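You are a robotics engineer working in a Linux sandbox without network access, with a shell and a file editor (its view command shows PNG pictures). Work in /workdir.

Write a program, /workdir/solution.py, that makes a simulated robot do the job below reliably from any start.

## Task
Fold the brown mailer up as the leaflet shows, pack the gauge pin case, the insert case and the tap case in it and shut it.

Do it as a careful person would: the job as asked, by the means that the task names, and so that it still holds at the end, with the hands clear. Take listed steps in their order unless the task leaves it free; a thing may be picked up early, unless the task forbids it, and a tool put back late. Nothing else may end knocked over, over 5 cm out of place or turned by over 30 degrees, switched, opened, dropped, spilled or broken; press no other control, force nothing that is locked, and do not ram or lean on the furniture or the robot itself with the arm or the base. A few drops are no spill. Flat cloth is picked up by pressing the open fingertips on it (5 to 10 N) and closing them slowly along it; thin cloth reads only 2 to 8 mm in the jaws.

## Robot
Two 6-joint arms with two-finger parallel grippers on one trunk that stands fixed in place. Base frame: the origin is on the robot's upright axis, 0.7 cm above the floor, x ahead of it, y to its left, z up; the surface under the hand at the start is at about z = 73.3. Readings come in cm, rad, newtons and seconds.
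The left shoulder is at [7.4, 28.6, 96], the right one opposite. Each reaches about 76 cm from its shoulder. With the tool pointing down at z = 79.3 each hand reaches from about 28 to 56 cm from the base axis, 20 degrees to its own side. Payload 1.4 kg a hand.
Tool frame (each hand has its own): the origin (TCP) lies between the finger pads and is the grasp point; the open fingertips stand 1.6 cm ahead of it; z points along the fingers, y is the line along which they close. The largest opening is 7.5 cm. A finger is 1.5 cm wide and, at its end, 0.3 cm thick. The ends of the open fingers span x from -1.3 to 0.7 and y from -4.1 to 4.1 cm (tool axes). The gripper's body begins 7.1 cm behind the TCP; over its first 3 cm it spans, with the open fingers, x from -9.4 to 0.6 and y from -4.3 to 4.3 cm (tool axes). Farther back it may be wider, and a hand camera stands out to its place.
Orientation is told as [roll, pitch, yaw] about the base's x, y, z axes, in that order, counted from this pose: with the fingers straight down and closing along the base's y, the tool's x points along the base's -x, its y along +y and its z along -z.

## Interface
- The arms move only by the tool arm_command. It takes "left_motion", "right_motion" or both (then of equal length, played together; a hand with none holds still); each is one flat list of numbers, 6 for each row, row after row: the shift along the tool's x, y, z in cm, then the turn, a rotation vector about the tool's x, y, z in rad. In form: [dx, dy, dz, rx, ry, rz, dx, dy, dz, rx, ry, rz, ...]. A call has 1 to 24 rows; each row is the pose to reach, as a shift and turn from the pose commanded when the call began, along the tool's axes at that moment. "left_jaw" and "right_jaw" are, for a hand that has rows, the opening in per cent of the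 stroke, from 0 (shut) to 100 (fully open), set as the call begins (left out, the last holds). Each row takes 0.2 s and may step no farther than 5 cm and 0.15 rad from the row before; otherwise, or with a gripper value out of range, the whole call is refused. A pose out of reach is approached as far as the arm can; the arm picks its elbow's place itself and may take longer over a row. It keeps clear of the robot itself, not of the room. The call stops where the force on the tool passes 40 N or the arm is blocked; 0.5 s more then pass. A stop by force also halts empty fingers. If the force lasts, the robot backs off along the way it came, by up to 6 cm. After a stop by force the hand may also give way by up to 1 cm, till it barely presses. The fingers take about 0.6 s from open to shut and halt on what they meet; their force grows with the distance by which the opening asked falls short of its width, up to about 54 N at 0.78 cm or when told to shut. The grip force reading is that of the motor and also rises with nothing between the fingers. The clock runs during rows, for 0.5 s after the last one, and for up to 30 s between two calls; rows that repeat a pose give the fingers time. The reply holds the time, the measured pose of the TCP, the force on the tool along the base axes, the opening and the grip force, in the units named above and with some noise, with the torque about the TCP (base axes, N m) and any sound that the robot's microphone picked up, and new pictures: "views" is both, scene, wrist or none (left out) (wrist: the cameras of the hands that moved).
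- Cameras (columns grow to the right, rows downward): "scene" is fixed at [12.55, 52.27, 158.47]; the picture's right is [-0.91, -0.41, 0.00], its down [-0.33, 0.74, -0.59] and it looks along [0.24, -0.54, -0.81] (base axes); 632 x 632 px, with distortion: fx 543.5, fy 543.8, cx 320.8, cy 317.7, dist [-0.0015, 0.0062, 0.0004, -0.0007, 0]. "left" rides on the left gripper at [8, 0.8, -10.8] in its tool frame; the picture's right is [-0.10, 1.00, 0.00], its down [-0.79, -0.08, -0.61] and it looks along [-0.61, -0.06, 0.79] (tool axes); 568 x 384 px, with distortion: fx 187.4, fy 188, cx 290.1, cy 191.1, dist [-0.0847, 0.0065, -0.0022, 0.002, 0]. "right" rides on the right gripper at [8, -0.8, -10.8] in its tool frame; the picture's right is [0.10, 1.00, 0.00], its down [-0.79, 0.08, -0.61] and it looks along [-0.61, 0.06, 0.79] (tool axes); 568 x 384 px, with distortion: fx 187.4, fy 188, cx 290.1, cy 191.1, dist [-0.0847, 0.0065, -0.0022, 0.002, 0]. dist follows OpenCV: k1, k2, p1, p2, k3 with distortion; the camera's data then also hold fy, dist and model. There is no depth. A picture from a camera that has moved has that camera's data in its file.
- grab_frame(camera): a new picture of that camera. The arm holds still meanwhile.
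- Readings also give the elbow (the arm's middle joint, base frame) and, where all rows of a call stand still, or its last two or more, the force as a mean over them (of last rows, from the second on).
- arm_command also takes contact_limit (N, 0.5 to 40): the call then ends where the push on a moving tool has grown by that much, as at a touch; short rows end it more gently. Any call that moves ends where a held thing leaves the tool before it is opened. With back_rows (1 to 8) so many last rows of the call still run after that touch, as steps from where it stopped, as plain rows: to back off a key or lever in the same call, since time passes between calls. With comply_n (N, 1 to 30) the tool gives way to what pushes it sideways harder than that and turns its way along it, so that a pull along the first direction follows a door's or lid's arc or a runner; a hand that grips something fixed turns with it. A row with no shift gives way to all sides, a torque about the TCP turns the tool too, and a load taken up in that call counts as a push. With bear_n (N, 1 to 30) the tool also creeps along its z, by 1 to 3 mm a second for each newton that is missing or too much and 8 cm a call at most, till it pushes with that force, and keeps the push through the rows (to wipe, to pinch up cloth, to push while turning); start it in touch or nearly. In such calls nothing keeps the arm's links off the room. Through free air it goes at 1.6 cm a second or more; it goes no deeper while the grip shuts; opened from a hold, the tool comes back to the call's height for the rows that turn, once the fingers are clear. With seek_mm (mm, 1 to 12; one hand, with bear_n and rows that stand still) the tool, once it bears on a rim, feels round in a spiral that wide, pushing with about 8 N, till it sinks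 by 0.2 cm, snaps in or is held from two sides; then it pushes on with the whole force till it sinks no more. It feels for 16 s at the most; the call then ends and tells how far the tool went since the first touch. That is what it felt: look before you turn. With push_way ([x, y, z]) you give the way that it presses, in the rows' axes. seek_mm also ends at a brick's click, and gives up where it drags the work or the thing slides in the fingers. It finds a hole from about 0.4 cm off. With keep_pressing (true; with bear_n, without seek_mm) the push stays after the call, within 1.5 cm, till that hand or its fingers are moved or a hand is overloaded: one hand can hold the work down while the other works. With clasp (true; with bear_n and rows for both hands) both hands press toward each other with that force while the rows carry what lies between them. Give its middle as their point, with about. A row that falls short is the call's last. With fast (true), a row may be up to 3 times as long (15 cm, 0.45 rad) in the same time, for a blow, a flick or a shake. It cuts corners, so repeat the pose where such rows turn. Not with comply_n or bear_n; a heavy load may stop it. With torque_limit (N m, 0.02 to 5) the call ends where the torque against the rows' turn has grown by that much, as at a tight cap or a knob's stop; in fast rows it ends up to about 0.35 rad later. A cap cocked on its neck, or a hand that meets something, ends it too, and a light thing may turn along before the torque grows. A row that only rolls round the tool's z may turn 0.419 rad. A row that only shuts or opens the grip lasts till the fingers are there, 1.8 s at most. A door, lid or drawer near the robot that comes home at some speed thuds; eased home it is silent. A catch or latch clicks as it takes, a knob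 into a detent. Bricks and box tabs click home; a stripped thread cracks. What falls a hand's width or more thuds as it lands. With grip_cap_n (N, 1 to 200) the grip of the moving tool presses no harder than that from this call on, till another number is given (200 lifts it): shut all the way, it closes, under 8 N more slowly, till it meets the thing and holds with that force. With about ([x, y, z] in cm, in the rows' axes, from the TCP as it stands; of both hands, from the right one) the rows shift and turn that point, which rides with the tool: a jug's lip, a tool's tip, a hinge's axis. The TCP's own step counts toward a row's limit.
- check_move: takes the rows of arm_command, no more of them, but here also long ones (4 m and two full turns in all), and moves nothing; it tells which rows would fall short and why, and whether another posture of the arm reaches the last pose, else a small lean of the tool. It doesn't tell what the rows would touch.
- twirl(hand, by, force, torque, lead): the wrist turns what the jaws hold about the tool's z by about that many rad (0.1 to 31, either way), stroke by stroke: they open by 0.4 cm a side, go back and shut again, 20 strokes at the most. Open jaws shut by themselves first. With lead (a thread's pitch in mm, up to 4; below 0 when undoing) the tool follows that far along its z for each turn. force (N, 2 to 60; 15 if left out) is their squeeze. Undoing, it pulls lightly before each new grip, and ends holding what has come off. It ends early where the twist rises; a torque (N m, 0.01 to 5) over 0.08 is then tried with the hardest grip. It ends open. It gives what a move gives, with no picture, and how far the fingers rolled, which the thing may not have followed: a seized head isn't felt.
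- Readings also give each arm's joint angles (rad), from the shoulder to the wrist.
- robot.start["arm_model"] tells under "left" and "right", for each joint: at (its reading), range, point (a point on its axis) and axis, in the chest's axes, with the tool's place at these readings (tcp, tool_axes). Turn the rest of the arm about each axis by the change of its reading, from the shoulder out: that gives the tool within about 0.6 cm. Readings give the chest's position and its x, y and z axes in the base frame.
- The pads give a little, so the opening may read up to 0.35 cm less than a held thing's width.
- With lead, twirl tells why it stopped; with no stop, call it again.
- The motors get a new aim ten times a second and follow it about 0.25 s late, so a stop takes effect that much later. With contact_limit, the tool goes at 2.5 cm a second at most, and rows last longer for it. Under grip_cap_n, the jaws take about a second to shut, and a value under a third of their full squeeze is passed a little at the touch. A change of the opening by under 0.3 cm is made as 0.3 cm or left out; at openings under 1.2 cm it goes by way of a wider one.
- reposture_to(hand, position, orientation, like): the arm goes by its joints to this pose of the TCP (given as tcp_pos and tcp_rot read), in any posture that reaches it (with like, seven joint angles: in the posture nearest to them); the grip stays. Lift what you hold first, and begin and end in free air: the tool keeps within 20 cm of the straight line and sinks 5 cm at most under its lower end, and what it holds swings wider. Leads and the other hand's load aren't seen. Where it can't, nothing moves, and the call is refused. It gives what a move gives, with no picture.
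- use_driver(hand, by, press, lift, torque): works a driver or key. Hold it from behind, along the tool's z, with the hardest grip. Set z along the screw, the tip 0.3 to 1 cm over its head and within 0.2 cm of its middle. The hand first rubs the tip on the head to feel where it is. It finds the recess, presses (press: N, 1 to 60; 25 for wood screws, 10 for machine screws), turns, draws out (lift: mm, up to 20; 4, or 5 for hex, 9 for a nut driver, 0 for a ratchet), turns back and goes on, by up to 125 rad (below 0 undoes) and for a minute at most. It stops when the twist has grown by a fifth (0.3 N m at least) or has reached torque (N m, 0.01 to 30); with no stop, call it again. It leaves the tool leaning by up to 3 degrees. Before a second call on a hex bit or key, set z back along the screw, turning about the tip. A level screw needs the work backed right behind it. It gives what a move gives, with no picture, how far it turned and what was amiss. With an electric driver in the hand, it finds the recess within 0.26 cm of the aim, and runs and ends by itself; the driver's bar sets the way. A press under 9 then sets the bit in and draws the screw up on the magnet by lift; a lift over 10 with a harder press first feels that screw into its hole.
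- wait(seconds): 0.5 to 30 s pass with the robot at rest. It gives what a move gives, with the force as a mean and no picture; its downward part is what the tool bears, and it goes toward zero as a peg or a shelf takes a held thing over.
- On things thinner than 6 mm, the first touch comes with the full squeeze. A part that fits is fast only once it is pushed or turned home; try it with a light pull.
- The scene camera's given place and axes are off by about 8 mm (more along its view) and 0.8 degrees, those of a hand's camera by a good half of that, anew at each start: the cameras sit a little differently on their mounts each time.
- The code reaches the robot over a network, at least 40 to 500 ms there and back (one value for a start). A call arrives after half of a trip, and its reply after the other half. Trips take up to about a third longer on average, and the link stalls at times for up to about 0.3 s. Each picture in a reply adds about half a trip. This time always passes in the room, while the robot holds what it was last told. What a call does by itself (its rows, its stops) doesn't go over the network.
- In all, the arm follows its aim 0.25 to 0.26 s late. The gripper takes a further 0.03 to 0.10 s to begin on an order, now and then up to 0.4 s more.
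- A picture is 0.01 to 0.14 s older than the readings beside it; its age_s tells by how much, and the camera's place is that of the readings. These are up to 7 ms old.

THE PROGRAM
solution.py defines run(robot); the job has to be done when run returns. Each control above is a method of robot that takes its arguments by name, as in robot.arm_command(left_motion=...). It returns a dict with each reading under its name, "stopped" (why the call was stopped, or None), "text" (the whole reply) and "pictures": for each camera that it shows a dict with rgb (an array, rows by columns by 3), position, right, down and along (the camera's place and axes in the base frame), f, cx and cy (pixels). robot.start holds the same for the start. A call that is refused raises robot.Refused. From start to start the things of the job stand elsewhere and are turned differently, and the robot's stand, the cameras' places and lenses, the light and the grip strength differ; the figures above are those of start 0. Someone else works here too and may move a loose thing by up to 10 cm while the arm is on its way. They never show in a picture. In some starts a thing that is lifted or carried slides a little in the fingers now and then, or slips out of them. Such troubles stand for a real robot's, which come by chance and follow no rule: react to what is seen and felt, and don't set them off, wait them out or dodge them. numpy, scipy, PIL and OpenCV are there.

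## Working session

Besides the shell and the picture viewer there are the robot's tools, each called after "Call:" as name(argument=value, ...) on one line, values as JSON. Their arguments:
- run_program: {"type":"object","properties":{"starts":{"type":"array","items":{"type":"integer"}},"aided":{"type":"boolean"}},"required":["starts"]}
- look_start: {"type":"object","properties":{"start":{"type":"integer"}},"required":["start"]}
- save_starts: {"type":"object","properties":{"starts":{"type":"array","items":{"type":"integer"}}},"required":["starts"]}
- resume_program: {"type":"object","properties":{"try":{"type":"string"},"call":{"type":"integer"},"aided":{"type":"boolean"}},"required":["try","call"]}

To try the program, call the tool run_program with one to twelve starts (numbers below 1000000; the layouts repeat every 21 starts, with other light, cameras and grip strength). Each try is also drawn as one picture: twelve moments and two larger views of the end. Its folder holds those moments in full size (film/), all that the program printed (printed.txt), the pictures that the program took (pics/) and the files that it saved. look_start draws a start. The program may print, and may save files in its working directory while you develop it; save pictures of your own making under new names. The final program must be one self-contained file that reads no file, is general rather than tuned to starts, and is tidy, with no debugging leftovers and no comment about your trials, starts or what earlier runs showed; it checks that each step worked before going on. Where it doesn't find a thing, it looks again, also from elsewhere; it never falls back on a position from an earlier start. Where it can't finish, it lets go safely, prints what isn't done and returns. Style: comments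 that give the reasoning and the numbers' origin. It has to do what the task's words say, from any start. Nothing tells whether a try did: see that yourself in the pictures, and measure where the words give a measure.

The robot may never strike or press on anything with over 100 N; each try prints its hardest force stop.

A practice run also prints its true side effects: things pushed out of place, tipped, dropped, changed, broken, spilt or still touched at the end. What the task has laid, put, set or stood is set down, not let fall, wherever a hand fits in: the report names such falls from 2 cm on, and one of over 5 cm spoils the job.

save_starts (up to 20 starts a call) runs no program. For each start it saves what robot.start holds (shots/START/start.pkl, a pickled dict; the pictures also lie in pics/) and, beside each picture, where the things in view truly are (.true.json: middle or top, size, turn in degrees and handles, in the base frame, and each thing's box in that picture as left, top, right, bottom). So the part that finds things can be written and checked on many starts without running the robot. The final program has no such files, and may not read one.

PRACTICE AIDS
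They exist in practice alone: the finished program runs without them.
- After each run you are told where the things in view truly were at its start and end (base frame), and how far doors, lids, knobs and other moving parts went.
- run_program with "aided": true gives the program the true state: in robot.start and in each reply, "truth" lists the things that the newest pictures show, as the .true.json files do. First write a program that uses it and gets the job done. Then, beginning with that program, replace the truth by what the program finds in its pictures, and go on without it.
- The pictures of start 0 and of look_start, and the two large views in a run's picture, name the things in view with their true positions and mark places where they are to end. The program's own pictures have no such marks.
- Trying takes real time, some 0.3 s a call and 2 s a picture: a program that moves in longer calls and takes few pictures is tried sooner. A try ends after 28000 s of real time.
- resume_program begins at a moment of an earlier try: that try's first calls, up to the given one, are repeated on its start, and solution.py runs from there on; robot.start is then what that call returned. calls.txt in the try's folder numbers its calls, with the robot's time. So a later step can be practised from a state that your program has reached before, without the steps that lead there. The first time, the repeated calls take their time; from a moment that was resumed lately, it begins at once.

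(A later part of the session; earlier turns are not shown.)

```bash
cd /workdir; cat src/g_sides.py; cd dev; cat harness.py xa.py mk.py r.sh s.sh
```

```text
# ------------------------------------------------------------------ the ears and side walls

def holds(side):
    """Where the other hand may hold the front wall, well away from the working one."""
    s = SIDE[side]
    return [Grasp("front wall", 5.0 * s, slant, camera * s) for slant, camera in ((60, 1), (45, 1), (110, -1))]


def hem_keys(mailer, flap, hand, top):
    """Folds a flap far over with little load on the rest of the mailer. With the jaws open, one
    finger sweeps it past the upright and moves in over it; the jaws then shut on flap and parent,
    till the flap stands at `top` degrees. hand(angle) gives the point of the crease that the
    finger circles and, in the floor's axes, the hand's axes."""
    parent, outward = PANELS[flap][:2]
    opening, inward, start = 5.3, 3.0, mailer.angles[flap]
    gap = inward * np.tan(np.radians(180 - top)) + 2 * HALF_CARD

    def key(out, over, angle, jaws=opening, back=0.0):
        """out and over place the leading finger's pad, at the corner that is 0.35 ahead of its tip."""
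        at, R = hand(angle)
        R = mailer.R @ R
        leading = R[:, 1] * np.sign(R[:, 1] @ mailer.frames[parent][1][:, 2])
        tip = mailer.point(at + (out + 0.35) * outward + over * UP, parent) - jaws / 2 * leading - back * R[:, 2]
        return Key(Pose(tip, R), jaws, mailer.bent({flap: max(angle, start)}))

    behind = 5 * sind(min(start, -10)) - 1.4
    keys = [key(4.2, behind, -30, back=3), key(4.2, behind, -30)]
    keys += [key(4.15 * cosd(angle), 4.15 * sind(angle) - 0.4, angle) for angle in (0, 30, 60, 90)]
    keys += [key(-2, 3.5, 120), key(-inward, 3, 130), key(-inward, gap - HALF_CARD, top, gap), key(-inward, 3, 130)]
    return keys + [key(1.5, 3, 90), key(3, 3, 90, back=4)]


def hem(cell, way, flap):
    side = way.side
    keys = approach(cell, way, flap)
    follow(cell, side, keys[1:-4])
    cell.settle(side, within=0.25); hand(cell,side,'over')
    follow(cell, side, keys[-4:-3], 1, jaws={side: keys[-4].opening}, grip_cap_n=15)
    cell.wait(DWELL); hand(cell,side,'squeezed'); snap(cell,'squeezed',side)
    follow(cell, side, keys[-3:], 6, jaws={side: keys[-1].opening})
    expect_rest(cell, keys[-4].mailer)


def with_hold(keys, mailer, held):
    return hold_keys(mailer, held) + [key._replace(hold=grasp_pose(squared(key.mailer), held)) for key in keys]


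def ear_keys(mailer, side, wall, camera, roll, held):
    """The sweep goes by the ear's lower corner. Pushed higher up, the ear would tip its wall over
    and jam on the side wall."""
    s, up = SIDE[side], PANELS[wall + " wall"].outward
    # The fingers' heels have to clear the side wall in front, and the wrist the lid's wing behind.
    course = {"front": ((1.6, 1.25, 1.5, 3.1), (53, 53, 52, 44)), "back": ((1.9, 1.4, 1.4, 2.8), (50, 50, 49, 39))}[wall]

    def hand(angle):
        height, slant = (np.interp(angle, (-30, 0, 50, 110), values) for values in course)
        return (vec(-9.5 * s, 0, 0) + (HALF_DEPTH + height) * up,
                axes((s * cosd(slant), 0, -sind(slant)), (0, -roll, camera)))

    return with_hold(hem_keys(squared(mailer), f"{side} {wall} ear", hand, 148), mailer, held)


def ear_ways(side, wall):
    return sided_ways(partial(ear_keys, wall=wall), side, camera=(1, -1), roll=(0, 0.15), held=holds(side))


def side_fold(side, outer, top, inner):
    return {side + " outer wall": outer, side + " wall top": top, side + " inner wall": inner}


LOCKED = (89.6, 86, 93)   # the tabs bottom out before the wall's top is quite level


def side_states(side):
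    """A side wall is either locked or has sprung back."""
    sprung = [side_fold(side, outer, 0.6 * roll, roll) for outer in range(0, 61, 6) for roll in (0, 20, 45, 65)]
    return sprung + [side_fold(side, *LOCKED)]


def side_keys(mailer, side, lean, held):
    """The holder rolls the mailer so that a finger gets under the inner wall. That finger lifts the
    outer wall against the ears, rolls the inner wall over them and pushes it down. The tabs then
    ride on the floor; the jaws clamp both walls and roll inward, which shears the inner one home."""
    s = SIDE[side]

    def key(shape, tip, steep, opening=0.0, press=0.0, torque=0.0, finger=1):
        """The tip is that of the leading finger (1) or of the trailing one (-1)."""
        fingers = cosd(lean) * vec(s * cosd(steep), 0, -sind(steep)) + vec(0, sind(lean), 0)
        middle = tip - finger * opening / 2 * vec(s * sind(steep), 0, cosd(steep))
        return Key(mailer.pose(middle, fingers, (0, -1, 0), -press * UP, (0, s * torque, 0)), opening, shape)

    def pushing(fold, wall, along, *hand, **more):
        shape = mailer.bent(fold)
        return key(shape, (shape.point((-along * s, -1, -0.4), side + wall) - mailer.p) @ mailer.R, *hand, **more)

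    if mailer.angles[side + " inner wall"] < 25:
        flat = mailer.angles[side + " outer wall"] < 12
        rolled = mailer.tilted((0, 9 * s * flat, 0), (HALF_WIDTH * s, 0, 0))
        keys = [key(rolled, vec(-24.5 * s, -1, 1.8), 38), key(rolled, vec(-19 * s, -1, 1.3), 38)]
        keys += [pushing(side_fold(side, outer, outer / 6, outer / 6), " inner wall", 19.3, max(38, 0.9 * outer))
                 for outer in (18, 36, 54, 72, 90)]
        keys += [pushing(side_fold(side, 90, roll, roll), " inner wall", 19.3, 90, 4.5, press)
                 for roll, press in ((32, 1), (45, 4), (57, 4))]
    else:
        # A wall that has sprung open again is pushed up by the trailing finger.
        start = mailer.angles[side + " outer wall"]
        keys = [pushing({side + " outer wall": outer}, " outer wall", 14.3, 45, 5.5, finger=-1)
                for outer in np.linspace(max(start - 20, 15), 90, 4)]
        keys[0] = keys[0]._replace(mailer=mailer)
        keys += [pushing(side_fold(side, 90, 60, 65), " outer wall", 13.8, 70, 5.5, 2, finger=-1)]
    done = mailer.bent(side_fold(side, *LOCKED))
    keys += [key(done, vec(-10.05 * s, -1, z), 90, opening, press, finger=-1)
             for z, opening, press in ((3.2, 4.5, 3), (2.8, 3.0, 2), (3.3, 1.6, 0))]
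    # Three layers are 0.9 thick; asked for 0.75, the jaws press with some 30 N.
    keys += [key(done, vec(-9.85 * s, -1, 3.3), steep, 0.75, press, torque, finger=-1)
             for steep, press, torque in ((90, 0, 0), (103, 9, 110))]
    keys += [key(done, vec(-10.95 * s, -1, z), 90, 3.0, finger=-1) for z in (3.3, 8.5)]
    return with_hold(keys, mailer, held)


def side_ways(side):
    return sided_ways(side_keys, side, lean=(25, 35), held=holds(side))


def draw_up_keys(mailer, side, slant, camera, held):
    """A back wall that leans back lifts its ears, which then jam the side wall's top. The open jaws
    go astride the lid's wing and draw it forward till the ears stand on the floor."""
    s, wing = SIDE[side], side + " lid wing"
    R = mailer.R @ axes((s * cosd(slant), 0, -sind(slant)), (0, 0, camera))
    standing = mailer.bent({"back wall": 89})
    drawn = mailer.bent({"back wall": 93, "lid": mailer.angles["lid"] + 7, wing: mailer.angles[wing] + 7})

    def key(shape, ahead=0.0, back=0.0):
        return Key(Pose(shape.point((-11.8 * s, 17, ahead), wing) - back * R[:, 2], R), 6.0, shape)

    return with_hold([key(mailer, 0, 5), key(mailer), key(drawn, 2.8), key(standing), key(standing, 0, 5)], mailer, held)


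def draw_up_ways(side):
    return sided_ways(draw_up_keys, side, slant=(45, 60), camera=(1, -1), held=holds(side))


def draw_up_back_wall(cell):
    way = arrange(cell, draw_up_ways("left") + draw_up_ways("right")); print('  draw up',way.make.keywords)
    keys = approach(cell, take_hold(cell, way), way.side + " lid wing")
    follow(cell, way.side, keys[1:3])
    cell.wait(2); hand(cell,way.side,'drawn'); snap(cell,'drawn')
    follow(cell, way.side, keys[3:], 3)
    let_go(cell, OTHER[way.side])
    cell.tracker.assume({"back wall": 88, "lid": cell.mailer.angles["lid"] + 3}, 4)
    look(cell, shift=1.5); tell(cell,f'{cell.match:.2f}')


def later_strokes():
    return [options for side in SIDE for options in (ear_ways(side, "front"), ear_ways(side, "back"), side_ways(side))]


def fold_ear(cell, side, wall):
    way = arrange(cell, ear_ways(side, wall), *later_strokes()); print('  ear',side,way.make.keywords)
    hem(cell, take_hold(cell, way), f"{side} {wall} ear")
    let_go(cell, OTHER[side])
    cell.tracker.assume({name: min(cell.mailer.angles[name], 87) for name in ("front wall", "back wall")}, 4)
    look(cell, anywhere(f"{side} {wall} ear", -32, 120), shift=1.5); tell(cell,f'{cell.match:.2f}')


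def work_jaws(cell, side, keys, speed=3.0):
    """Follows keys with their openings. The robot stops when card slips in the jaws; here it is meant to."""
    for opening, run in itertools.groupby(keys, lambda key: round(key.opening, 2)):
        path = [key.pose for key in run]
        for attempt in range(4):
            if cell.move({side: path + path[-1:] * 2}, speed, {side: opening}, grip_cap_n=200):
                break
            if "left the tool" not in cell.reply["text"]:
                raise Trouble(f"the {side} hand was stopped")
            path = path[np.argmin([apart(pose, cell.pose(side))[0] for pose in path]):]
        hand(cell,side); snap(cell,f'grip {cell.reply[side+"_grasp_force"]}',side)


def fold_side(cell, side):
    if cell.mailer.angles[OTHER[side] + " outer wall"] < 80:
        arrange(cell, side_ways(side))
        draw_up_back_wall(cell)
    way = arrange(cell, side_ways(side)); print('  side',side,way.make.keywords)
    holder, clicks = OTHER[side], cell.clicks
    keys = approach(cell, take_hold(cell, way))
    level = cell.arms[holder].goal
    cell.move({holder: [riding(level, "floor", cell.mailer, keys[0].mailer)]})
    cell.settle(holder, within=0.2)
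    follow(cell, side, keys[1:2])
    cell.move({side: [keys[2].pose], holder: [level]}, 4)
    cell.tracker.assume(side_fold(side, *LOCKED), 1)
    work_jaws(cell, side, keys[3:-5])
    loose, clamped, rolled = keys[-5:-2]
    for effort in (1.0, 1.3, 1.6):
        harder = rolled._replace(pose=between(clamped.pose, rolled.pose, effort))
        with suppress(Trouble):   # where the robot stops, it has pressed as hard as it may
            work_jaws(cell, side, [loose, *[clamped] * 5, *[harder] * 4])
        # The jaws open as the load comes off: rolling back in their grip would draw the tabs out.
        work_jaws(cell, side, [keys[-2]._replace(opening=2.4)], 8)
        if cell.clicks > clicks:
            break
    work_jaws(cell, side, keys[-1:])
    let_go(cell, holder)
    cell.tracker.assume({"front wall": 89.5, "back wall": 88.5}, 1)
    look(cell, *[side_states(side)] * (cell.clicks == clicks), shift=1.5); tell(cell,f'{cell.match:.2f}')

import pickle,builtins,base64,traceback,zlib,time
np.set_printoptions(precision=2,suppress=True,linewidth=200)
OUT=open('out.txt','w')
def print(*a,**k): builtins.print(*a,file=OUT,flush=True,**k)
def short(n): return ''.join(w[0] for w in n.split()).upper() if n!='lid' else 'LID'
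class Spy:
    def __init__(s,r): s.r=r; s.start=r.start; s.Refused=r.Refused; s.log=[dict(r.start)]; s.n=globals().get('CALL',0); s.cell=None; s.marks={}; s.T={}; s.eat(r.start)
    def eat(s,d):
        for t in d.get('truth') or []: s.T[t['name'].replace('brown mailer ','')]=dict(t,n=s.n)
    def __getattr__(s,name):
        def f(**k):
            d=getattr(s.r,name)(**k); s.n+=1; s.eat(d); e=dict(d); e['n']=s.n
            if name=='grab_frame': e={**{a:b for a,b in s.cell.reply.items() if a!='pictures'},**e}; e['x']=s.cell.tracker.x.copy(); e['P']=s.cell.tracker.P.astype(float)
            e['pictures']={n:{**p,'rgb':cv2.imencode('.jpg',p['rgb'][...,::-1],[1,96,cv2.IMWRITE_JPEG_SAMPLING_FACTOR,cv2.IMWRITE_JPEG_SAMPLING_FACTOR_444])[1]} for n,p in (d.get('pictures') or {}).items()}
            s.log.append(e)
            odd=[l for l in d['text'].split('\n') if l and not l.startswith(('left_','right_','left j','right j','time','chest','stop','gripper_'))]
            if name=='arm_command' and (odd or d['stopped']): print('  !!',s.n,d['stopped'],*[o[:200] for o in odd])
            return d
        return f
import sys,types
sys.modules['solmod']=types.ModuleType('solmod'); Case.__module__='solmod'; sys.modules['solmod'].Case=Case
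def mark(c,name):
    r,rep=c.robot,c.reply; r.marks[r.n]=zlib.compress(pickle.dumps(dict(arms={h:{k:(tuple(v) if isinstance(v,Pose) else v) for k,v in a.__dict__.items()} for h,a in c.arms.items()},
        tr={k:v for k,v in c.tracker.__dict__.items() if k not in('mailer','bench')},bench=c.bench.__dict__,cell={k:v for k,v in c.__dict__.items() if k not in('robot','reply','arms','tracker','bench')})))
    print('== MARK',r.n,name,'t',rep['time_s'],'cpu',round(time.process_time()))
def restore(c,blob):
    S=pickle.loads(zlib.decompress(blob))
    for h,a in S['arms'].items(): c.arms[h].__dict__.update({k:(Pose(*v) if isinstance(v,tuple) else v) for k,v in a.items()})
    c.tracker.__dict__.update(S['tr']); c.bench.__dict__.update(S['bench']); c.__dict__.update(S['cell']); c.tracker.refresh()
def tell(c,tag=''):
    T=c.robot.T; m=T.get('brown mailer',{}); M=c.mailer
    print('  >>',c.robot.n,tag,M.p.round(1),round(np.degrees(M.place[2])),'|',*m.get('centre',[]),m.get('yaw'),m.get('tilt'),' '.join(f"{short(n)}={M.angles[n]:.0f}/{T.get(n,{}).get('now',np.nan):.0f}"+('?' if T.get(n,{}).get('n',-9)<c.robot.n-3 else '') for n in CREASES if abs(T.get(n,{}).get('now',0))>=3 or abs(M.angles[n])>=3))
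def hand(c,h,tag=''):
    M=c.mailer; p=c.pose(h); g=c.arms[h].goal
    print('   ',c.robot.n,h[0],tag,'at',((p.p-M.p)@M.R).round(1),'err',((p.p-g.p)@M.R).round(1),np.degrees(turn_of(p.R@g.R.T)@M.R).round(0),'F',(c.arms[h].force@M.R).round(0),'T',(np.array(c.reply[h+'_torque'])@M.R*100).round(0),'w',c.arms[h].opening)
def tellcase(c,n):
    t=c.robot.T.get(n,{}); k=c.cases[n]; M=c.mailer; m=c.robot.T.get('brown mailer',{})
    loc=lambda p,o,y:((np.array(p)-o)@turn(np.radians(y)*UP)).round(1)
    print('  cs',c.robot.n,n[:5],f'{getattr(c,"cmatch",0):.2f}',k.p[:2].round(1),round(np.degrees(k.yaw))%180,'|',t.get('centre'),t.get('yaw',0)%180,t.get('tilt'),*([loc(k.p,M.p,np.degrees(M.place[2])),loc(t['centre'],m['centre'],m['yaw'])] if t and m and in_box(M,k.p) else []))
def snap(c,tag='',*cams):
    if globals().get('SNAP'): c.views(*(cams or ['scene'])); tell(c,tag)
def run(robot):
    global CELL
    spy=Spy(robot); CELL=c=spy.cell=Cell(spy)
    if 'STATE' in globals(): restore(c,base64.b64decode(STATE)); c.take(robot.start)
    try: main(c); mark(c,'end')
    except Exception: print(*[l for l in traceback.format_exc().split("\n") if l.strip()[:1] not in "~^"][-7:],sep="\n")
    finally: pickle.dump(spy.log,open('log.pkl','wb')); pickle.dump(spy.marks,open('marks.pkl','wb'))
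_fit=Tracker.fit
def _spyfit(t,views,*a,**k):
    r=_fit(t,views,*a,**k)
    for v in views:
        if hasattr(v,'entry'): e=visible_edges(t.mailer,v); v.entry['edges']=(e.uv.astype(np.float32),e.silhouette)
    return r
Tracker.fit=_spyfit
_views=Cell.views
def _spyviews(c,*a):
    V=_views(c,*a)
    for v,e in zip(V,c.robot.log[-len(V):]): v.entry=e
    return V
Cell.views=_spyviews
def main(c):
    S=list(job()); first=0
    if 'STATE' in globals():
        first=c.stage if hasattr(c,'stage3') else c.stage+4+(c.stage>0); c.surveyed=True
    c.stage3=1
    for k,step in list(enumerate(S))[first:globals().get('LAST',99)]:
        if k: c.stage=k
        if not carry_out(c,step): print('GAVE UP',step.what); break
    else: print('DONE')
    clear_hands(c)
# usage: mk.py exp.py [run call]  -> solution.py = src + harness + exp (+ state of that mark)
import sys,glob,pickle,base64
s=''.join(open(f).read() for f in sorted(glob.glob('../src/[a-y]_*.py')))+open('harness.py').read()
if len(sys.argv)>2:
    r=sys.argv[2].split('_'); d=glob.glob(f'../runs/{int(r[0]):03d}_start'+(r[1] if r[1:] else '*'))[0]
    s+=f"CALL={sys.argv[3]}\nSTATE={base64.b64encode(pickle.load(open(d+'/marks.pkl','rb'))[int(sys.argv[3])])}\n"
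open('../solution.py','w').write(s+open(sys.argv[1]).read())
# r.sh run_start from to : log lines between two marks
d=$(echo $1 | awk -F_ '{printf "../runs/%03d_start%s",$1,$2}')
awk -v a=$2 -v b=$3 'BEGIN{on=(a==0)} /^== MARK/{ if($3>=b){print;exit}; if($3>=a)on=1} on' $d/out.txt | sed -E "s/Grasp\(panel='front wall', /G(/; s/'//g; s/ +/ /g; s/\. / /g; s/\.\]/]/g; s/\[ /[/g" | cut -c1-${4:-200}
# s.sh run : one line per mark / trouble
for d in ../runs/$(printf %03d $1)_start${2:-*}; do echo "#### $d"; awk '/^== MARK/{w=$4;for(i=5;i<=NF-4;i++)w=w" "$i; gsub(/fold the |lock the |the | case| pin/,"",w); printf "%s:%s | ",$3,w; next} /^  (drag|carry|fetch)/{printf "%s ",$1;next} /^  !!/{printf "\n%s\n",substr($0,1,150);next} /^TROUBLE/{sub(/TROUBLE [0-9]+ ..carry_out., /,"");gsub(/\x27/,"");print " <" $0;next} /^[A-Za-z]/{printf "\n   %s",substr($0,1,150)} /^  File/{print}' $d/out.txt | grep -v '^$' | uniq -c | sed 's/^ *1 //'; done
```

```bash
cd /workdir/dev; sh r.sh 53_8 800 1000 230; echo; cat pics.py mp.py st.py
```

```text
== MARK 806 fold the left lid wing t 1442.5 cpu 70
 carry left {slant: 75, along: -4, camera: -1} [40 -12 -90.01] goal [40 -12 -90.01]
 818 l carried at [17 -7.6 3.6] err [-1.5 0.3 0.2] [1 3 2] F [-8 -4 1] T [2 22 6] w 0.27
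 >> 824 carried 0.82 [40.2 -10.2 75.3] -88 | 41.7 -9.4 75.1 -87.0 0 FW=90/90 BW=89/90 RFE=91/90 RBE=93/90? ROW=89/90? RWT=85/84 RIW=93/96 RLW=-8/-8? LFE=88/90? LBE=90/90 LOW=89/90 LWT=86/86 LIW=95/93 LLW=88/90
 wing right {side: right, lean: 42}
 841 r top at [5.1 3.7 11.5] err [-0.2 -0.7 -0.6] [-2 1 0] F [3 -4 9] T [7 -19 19] w 0.22
 >> 848 0.81 [40.1 -9.8 75.3] -91 | 41.6 -9.2 75.1 -90.0 0 FW=90/90 BW=89/89 RFE=91/90 RBE=93/90? ROW=89/90 RWT=85/84 RIW=93/96 RLW=87/89 LFE=88/90? LBE=90/90? LOW=89/90? LWT=86/86 LIW=95/93 LLW=89/90
== MARK 848 fold the right lid wing t 1527.3 cpu 72
 tuck {side: left, sway: 38, slant: 48, held: G(along=5.0, slant=45, camera=1)}
 876 l top at [-4 9.5 16 ] err [0.5 0 1.4] [4 -1 -1] F [-3 -3 7] T [-52 55 -17] w 0.22
 >> 886 0.80 [40.1 -9.6 75.3] -91 | 41.5 -9.0 75.1 -91.0 0 FW=91/90 BW=89/90 TF=69/55 RFE=91/90? RBE=93/90? ROW=89/90 RWT=85/84 RIW=93/96 RLW=88/89 LFE=88/90? LBE=90/90? LOW=89/90 LWT=86/86 LIW=95/93 LLW=89/91
== MARK 886 fold the tuck flap t 1597.5 cpu 73
 lid right {lean: -20, camera: -1}
 900 r at [-0.2 5.5 18 ] err [-0.3 -0 0.3] [-0 1 0] F [1 0 3] T [-9 -9 7] w 5.94
 901 r at [-0.2 3.3 16.9] err [-0.2 0 0.4] [0 1 0] F [-1 5 0] T [-4 5 6] w 5.64
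 902 r at [-0.2 1.3 15.5] err [-0.2 -0 0.4] [0 0 0] F [-1 7 2] T [-12 -5 2] w 5.35
 903 r at [-0.1 -0.8 13.4] err [-0.2 -0.6 0.1] [-1 0 0] F [-2 7 2] T [-16 -4 -1] w 5.05
 904 r at [-0 -1.2 12.4] err [-0.1 -0.8 -0 ] [-2 -0 0] F [0 -1 6] T [-20 -2 1] w 4.67
 905 r at [-0 -1.7 11.9] err [-0.1 -1.5 -0.1] [-3 -0 1] F [-1 4 4] T [-25 3 3] w 4.08
 906 r at [-0.2 -4.5 5.7] err [-0.2 -1.6 -0.9] [-4 0 2] F [2 -1 8] T [-21 -2 4] w 4.08
 907 r at [0.2 -4.4 5.9] err [0.1 -1 -0.7] [-2 -1 1] F [-1 -5 3] T [9 -2 6] w 4.08
 908 r at [0.2 -4.6 6.1] err [0.1 -0.7 -0.5] [-1 -1 1] F [1 -5 3] T [15 -1 9] w 4.86
 909 r at [0.2 -4.7 6.2] err [0.1 -0.3 -0 ] [0 -0 1] F [-0 -3 12] T [11 -6 -2] w 5.75
 >> 916 0.84 [40.5 -9.7 75.3] -92 | 42.1 -9.0 75.1 -91.0 0 FW=91/91 BW=89/91 LID=56/54 TF=51/45 RFE=91/90? RBE=93/90? ROW=89/90 RWT=85/84 RIW=93/96 RLW=88/89 LFE=88/90? LBE=90/90? LOW=89/90 LWT=86/86 LIW=95/93 LLW=89/91
== MARK 916 shut the lid t 1677.3 cpu 74
 >> 919 recovered 0.84 [40.5 -9.7 75.3] -92 | 42.1 -9.0 75.1 -91.0 0 FW=91/91 BW=89/91 LID=56/54 TF=51/45 RFE=91/90? RBE=93/90? ROW=89/90 RWT=85/84 RIW=93/96? RLW=88/89 LFE=88/90? LBE=90/90? LOW=89/90 LWT=86/86 LIW=95/93? LLW=89/9
 lid right {lean: 20, camera: 1}
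 927 r at [-0 -3.2 11.3] err [-0.1 0.1 0.2] [0 -0 0] F [1 0 3] T [-6 3 -2] w 6.48
 928 r at [0.3 -2.5 11.7] err [0.2 -0.1 -0.3] [-1 -1 -0] F [2 -6 -1] T [2 9 -6] w 6.18
 929 r at [0.4 -1.7 12.1] err [0.3 -0.3 -0.6] [-1 -1 -0] F [2 -6 -1] T [-0 6 -3] w 5.78
 930 r at [0.5 -1 12.5] err [0.4 -0.7 -0.8] [-2 -1 -0] F [2 -8 -2] T [8 -2 -6] w 5.16
 931 r at [0.5 -0.7 11.8] err [0.4 -0.3 -0.7] [-1 -2 -0] F [-1 0 4] T [-13 6 -4] w 4.67
 932 r at [0.5 -1.1 11.4] err [0.5 -0.9 -0.6] [-2 -1 -0] F [-3 6 1] T [-9 -3 2] w 4.08
 933 r at [0.3 -4 5.8] err [0.2 -1 -0.8] [-2 -1 1] F [2 -2 9] T [-17 -10 -1] w 4.08
 934 r at [0.4 -4.1 5.9] err [0.3 -0.8 -0.7] [-2 -1 0] F [2 -4 3] T [16 -2 3] w 4.08
 935 r at [0.4 -4.3 6.2] err [0.4 -0.4 -0.4] [-1 -1 -0] F [2 -5 3] T [10 -4 -8] w 4.89
 936 r at [0.5 -4.5 6.3] err [0.4 -0.1 0.1] [0 -1 0] F [-0 -5 12] T [16 -15 -7] w 5.78
 >> 942 0.84 [41.5 -9.6 75.3] -91 | 43.1 -8.9 75.1 -91.0 0 FW=91/91 BW=89/91 LID=56/54 TF=51/44 RFE=91/90? RBE=93/90? ROW=89/90 RWT=85/84 RIW=93/96 RLW=88/89 LFE=88/90? LBE=90/90? LOW=89/90 LWT=86/86 LIW=95/93? LLW=89/91
== MARK 942 shut the lid t 1733.8 cpu 75
 >> 945 recovered 0.85 [41.5 -9.6 75.3] -91 | 43.1 -8.9 75.1 -91.0 0 FW=91/91 BW=90/91 LID=56/54 TF=51/44 RFE=91/90? RBE=93/90? ROW=89/90 RWT=85/84 RIW=93/96 RLW=88/89 LFE=88/90? LBE=90/90? LOW=89/90 LWT=86/86 LIW=95/93? LLW=89/91
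 lid right {lean: 0, camera: 1}
 956 r at [-0.1 -3.1 11.4] err [-0.1 0.2 0.4] [1 0 -0] F [1 -1 2] T [-7 -1 3] w 6.48
 957 r at [0 -2.4 11.7] err [0 0.1 -0.2] [0 -0 0] F [4 -6 -1] T [7 2 -6] w 6.18
 958 r at [-0.1 -1.6 12.1] err [-0.1 -0.2 -0.4] [-1 0 -0] F [5 -7 -1] T [6 2 -1] w 5.7
 959 r at [-0.1 -0.8 12.5] err [-0.1 -0.5 -0.7] [-1 -0 -0] F [5 -8 -1] T [7 1 -7] w 5.18
 960 r at [-0.2 -0.4 11.6] err [-0.2 -0 -0.6] [-1 0 0] F [-0 -1 3] T [-7 -2 -1] w 4.7
 961 r at [-0.2 -0.4 11.1] err [-0.2 -0.1 -0.7] [-1 -0 0] F [-5 7 0] T [-9 3 3] w 4.08
 962 r at [0.3 -3.6 6.5] err [0.3 -0.8 0 ] [-1 -1 -0] F [2 -3 9] T [-26 -8 4] w 4.08
 963 r at [0.2 -4 5.7] err [0.2 -0.7 -0.7] [-2 0 -0] F [3 -4 3] T [11 6 -6] w 4.1
 964 r at [0.3 -4.3 6 ] err [0.3 -0.4 -0.5] [-1 -0 -0] F [4 -4 2] T [13 1 -12] w 4.91
 965 r at [0.2 -4.5 6 ] err [0.2 -0 -0 ] [0 -0 -0] F [2 -4 10] T [15 -15 -9] w 5.81
 >> 971 0.80 [42.5 -9.5 75.3] -90 | 44.1 -8.8 75.1 -90.0 0 FW=91/91 BW=90/91 LID=56/54 TF=51/45 RFE=91/90? RBE=93/90? ROW=89/90 RWT=85/84 RIW=93/96 RLW=88/89 LFE=88/90? LBE=90/90? LOW=89/90 LWT=86/86 LIW=95/93? LLW=89/91
== MARK 971 shut the lid t 1796.3 cpu 76
 >> 974 recovered 0.80 [42.5 -9.5 75.3] -90 | 44.1 -8.8 75.1 -90.0 0 FW=91/91 BW=90/91 LID=56/54 TF=51/45 RFE=91/90? RBE=93/90? ROW=89/90 RWT=85/84 RIW=93/96? RLW=88/89 LFE=88/90? LBE=90/90? LOW=89/90 LWT=86/86 LIW=95/93? LLW=89/9
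 lid right {lean: 0, camera: 1}
 982 r at [-0.2 -3.3 11.3] err [-0.2 0.1 0.3] [0 0 -0] F [1 -1 3] T [-3 -4 3] w 6.4
 983 r at [0.1 -2.5 11.6] err [0.1 0 -0.2] [-0 -0 0] F [5 -7 -1] T [6 5 -5] w 6.1
 984 r at [0.1 -1.7 12.1] err [0.1 -0.2 -0.5] [-1 0 -0] F [4 -8 -2] T [6 -2 -7] w 5.7
 985 r at [-0 -0.8 12.4] err [-0 -0.5 -0.7] [-2 0 -0] F [5 -9 -2] T [8 -3 -2] w 5.21
 986 r at [-0.2 -0.5 11.5] err [-0.2 -0.1 -0.7] [-1 0 0] F [-1 -2 2] T [-8 2 -2] w 4.62
 987 r at [-0.2 -0.5 11.3] err [-0.2 -0.2 -0.5] [-1 0 -0] F [-4 7 -0] T [-10 -1 9] w 4.1
 988 r at [0.4 -3.9 6.1] err [0.4 -1 -0.4] [-2 -1 -0] F [1 -2 9] T [-25 -5 0] w 4.1
 989 r at [0.3 -4.1 5.6] err [0.3 -0.8 -0.9] [-2 0 -0] F [4 -4 2] T [9 2 -4] w 4.13
 990 r at [0.3 -4.3 5.9] err [0.3 -0.4 -0.5] [-1 -0 -1] F [4 -6 3] T [14 1 -5] w 4.94
 991 r at [0.3 -4.6 5.9] err [0.3 -0.1 -0.1] [0 -1 -0] F [2 -5 10] T [17 -14 -13] w 5.83
 >> 997 0.81 [43.4 -9.5 75.3] -91 | 45.0 -8.8 75.1 -90.0 0 FW=91/91 BW=90/91 LID=55/54 TF=51/44 RFE=91/90? RBE=93/90? ROW=89/90 RWT=85/84 RIW=93/96 RLW=88/89 LFE=88/90? LBE=90/90? LOW=89/90 LWT=86/86 LIW=95/93? LLW=89/91
== MARK 997 shut the lid t 1855.5 cpu 78
 >> 1000 recovered 0.82 [43.4 -9.5 75.3] -91 | 45.0 -8.8 75.1 -90.0 0 FW=91/91 BW=90/91 LID=55/54 TF=51/44 RFE=91/90? RBE=93/90? ROW=89/90 RWT=85/84 RIW=93/96 RLW=88/89 LFE=88/90? LBE=90/90? LOW=89/90 LWT=86/86 LIW=95/93? LLW=89/9
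 lid right {lean: 0, camera: 1}
 1009 r at [0 -3.5 11.2] err [0 -0.2 0.1] [-0 -0 0] F [1 0 2] T [-3 -6 -4] w 6.43
 1010 r at [0 -2.7 11.6] err [0 -0.2 -0.3] [-0 -0 0] F [5 -8 -2] T [9 3 -4] w 6.13
 1011 r at [0.1 -1.8 12.1] err [0.1 -0.3 -0.5] [-1 0 -0] F [5 -8 -1] T [4 -2 -4] w 5.72
 1012 r at [-0 -0.9 12.3] err [-0 -0.6 -0.8] [-2 -0 -0] F [5 -9 -1] T [12 2 -9] w 5.13
 1013 r at [-0 -0.8 11.4] err [-0 -0.4 -0.8] [-2 -0 0] F [-1 0 3] T [-8 -3 -6] w 4.62
 1014 r at [0.1 -1.2 11.1] err [0.1 -0.9 -0.7] [-3 -0 -0] F [-4 6 1] T [-12 1 0] w 4.13
 1015 r at [0.6 -4.4 5.4] err [0.6 -1.6 -1 ] [-4 -1 0] F [-0 -2 6] T [-20 1 2] w 4.13
 1016 r at [0.4 -4.1 5.6] err [0.4 -0.8 -0.8] [-2 -0 -0] F [4 -4 2] T [14 1 -4] w 4.13
 1017 r at [0.5 -4.4 5.9] err [0.5 -0.5 -0.5] [-1 -0 -0] F [3 -5 2] T [12 3 -5] w 4.94
 1018 r at [0.4 -4.6 5.9] err [0.4 -0.1 -0.1] [0 -1 -0] F [2 -5 10] T [20 -12 -9] w 5.83
 >> 1024 0.80 [44.2 -9.5 75.3] -91 | 45.7 -8.8 75.1 -90.0 0 FW=91/91 BW=90/91 LID=55/54 TF=51/45 RFE=91/90? RBE=93/90? ROW=89/90 RWT=85/84 RIW=93/96 RLW=88/89 LFE=88/90? LBE=90/90? LOW=89/90 LWT=86/86 LIW=95/93? LLW=89/91
== MARK 1024 shut the lid t 1916.5 cpu 79

# usage: pics.py run[_start] cols scale n n n ...  (call numbers; suffix o = overlay of the state believed after that look)
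exec(open('env.py').read())
r=sys.argv[1].split('_'); d=glob.glob(f'../runs/{int(r[0]):03d}_start'+(r[1] if r[1:] else '*'))[0]; L=pickle.load(open(d+'/log.pkl','rb')); ims=[]; k=float(sys.argv[3])
for a in sys.argv[4:]:
    e=[e for e in L if e.get('n')==int(a)][0]
    for n,p in e['pictures'].items():
        im=cv2.imdecode(p['rgb'],1)[...,::-1]; im=(255*(im/255)**.8).astype('uint8')
        for u,s in zip(*e.get('edges',((),()))): cv2.circle(im,tuple(np.round(u).astype(int)),0 if n=='scene' else 1,(255,0,0) if s else (0,0,255),-1)
        if n=='scene':
            v=View(n,{**p,'rgb':im}); x=e['x'][Tracker.AT['place']]; u=v.project(vec(x[0],x[1],79)); h=v.f[0]/norm(v.p-vec(x[0],x[1],79))*21; z=192/h
            im=cv2.warpAffine(im,np.array([[z,0,284-z*u[0]],[0,z,192-z*u[1]]]),(568,384),flags=cv2.INTER_CUBIC)
        im=cv2.resize(im,None,fx=k,fy=k,interpolation=cv2.INTER_AREA); cv2.putText(im,a+n[0],(3,14),0,.5,(255,255,0)); ims.append(im)
sheet(ims,int(sys.argv[2]))
# usage: mp.py cols scale run:call[,call..] ...   crops around the mailer when scale<0
exec(open('logs.py').read())
ims=[]; k=float(sys.argv[2])
for a in sys.argv[3:]:
    r,calls=a.split(':'); L=pickle.load(open(rundir(r)+'/log.pkl','rb'))
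    for a in calls.split(','):
        e=[e for e in L if e.get('n')==int(a)][0]
        for n,p in e['pictures'].items():
            im=cv2.imdecode(p['rgb'],1)[...,::-1]; im=(255*(im/255)**.8).astype('uint8')
            if n=='scene' or k<0:
                v=View(n,{**p,'rgb':im}); x=e['x'][Tracker.AT['place']]; u=v.project(vec(x[0],x[1],77)); h=v.f[0]/((vec(x[0],x[1],77)-v.p)@v.R[:,2])*15; z=192/h
                im=cv2.warpAffine(im,np.array([[z,0,192-z*u[0]],[0,z,192-z*u[1]]]),(384,384),flags=cv2.INTER_CUBIC)
            im=cv2.resize(im,None,fx=abs(k),fy=abs(k),interpolation=cv2.INTER_AREA); cv2.putText(im,r+':'+a+n[0],(3,14),0,.5,(255,255,0)); ims.append(im)
sheet(ims,int(sys.argv[1]))
# st.py run from to hand : readings in the mailer's believed frame
exec(open('logs.py').read())
L=pickle.load(open(rundir(sys.argv[1])+'/log.pkl','rb')); h=sys.argv[4]; t=Tracker.__new__(Tracker); t.bench=Bench()
t.x=[e for e in L if 'x' in e][0]['x']; t.refresh()
for e in L[1:]:
    if 'x' in e: t.x=e['x']; t.refresh()
    if int(sys.argv[2])<=e['n']<=int(sys.argv[3]):
        if 'x' in e: print(e['n'],*e['pictures'],end='; '); continue
        M=t.mailer; c=chain(h,rq(e,h)+t.offset(h)); print(e['n'],e['time_s'],((c.p-M.p)@M.R).round(1),(c.R[:,2]@M.R).round(2),'F',(e[h+'_wrist_force']@M.R).round(),'T',(e[h+'_torque']@M.R*100).round(),e[h+'_gripper_width'],rq(e,h))
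```

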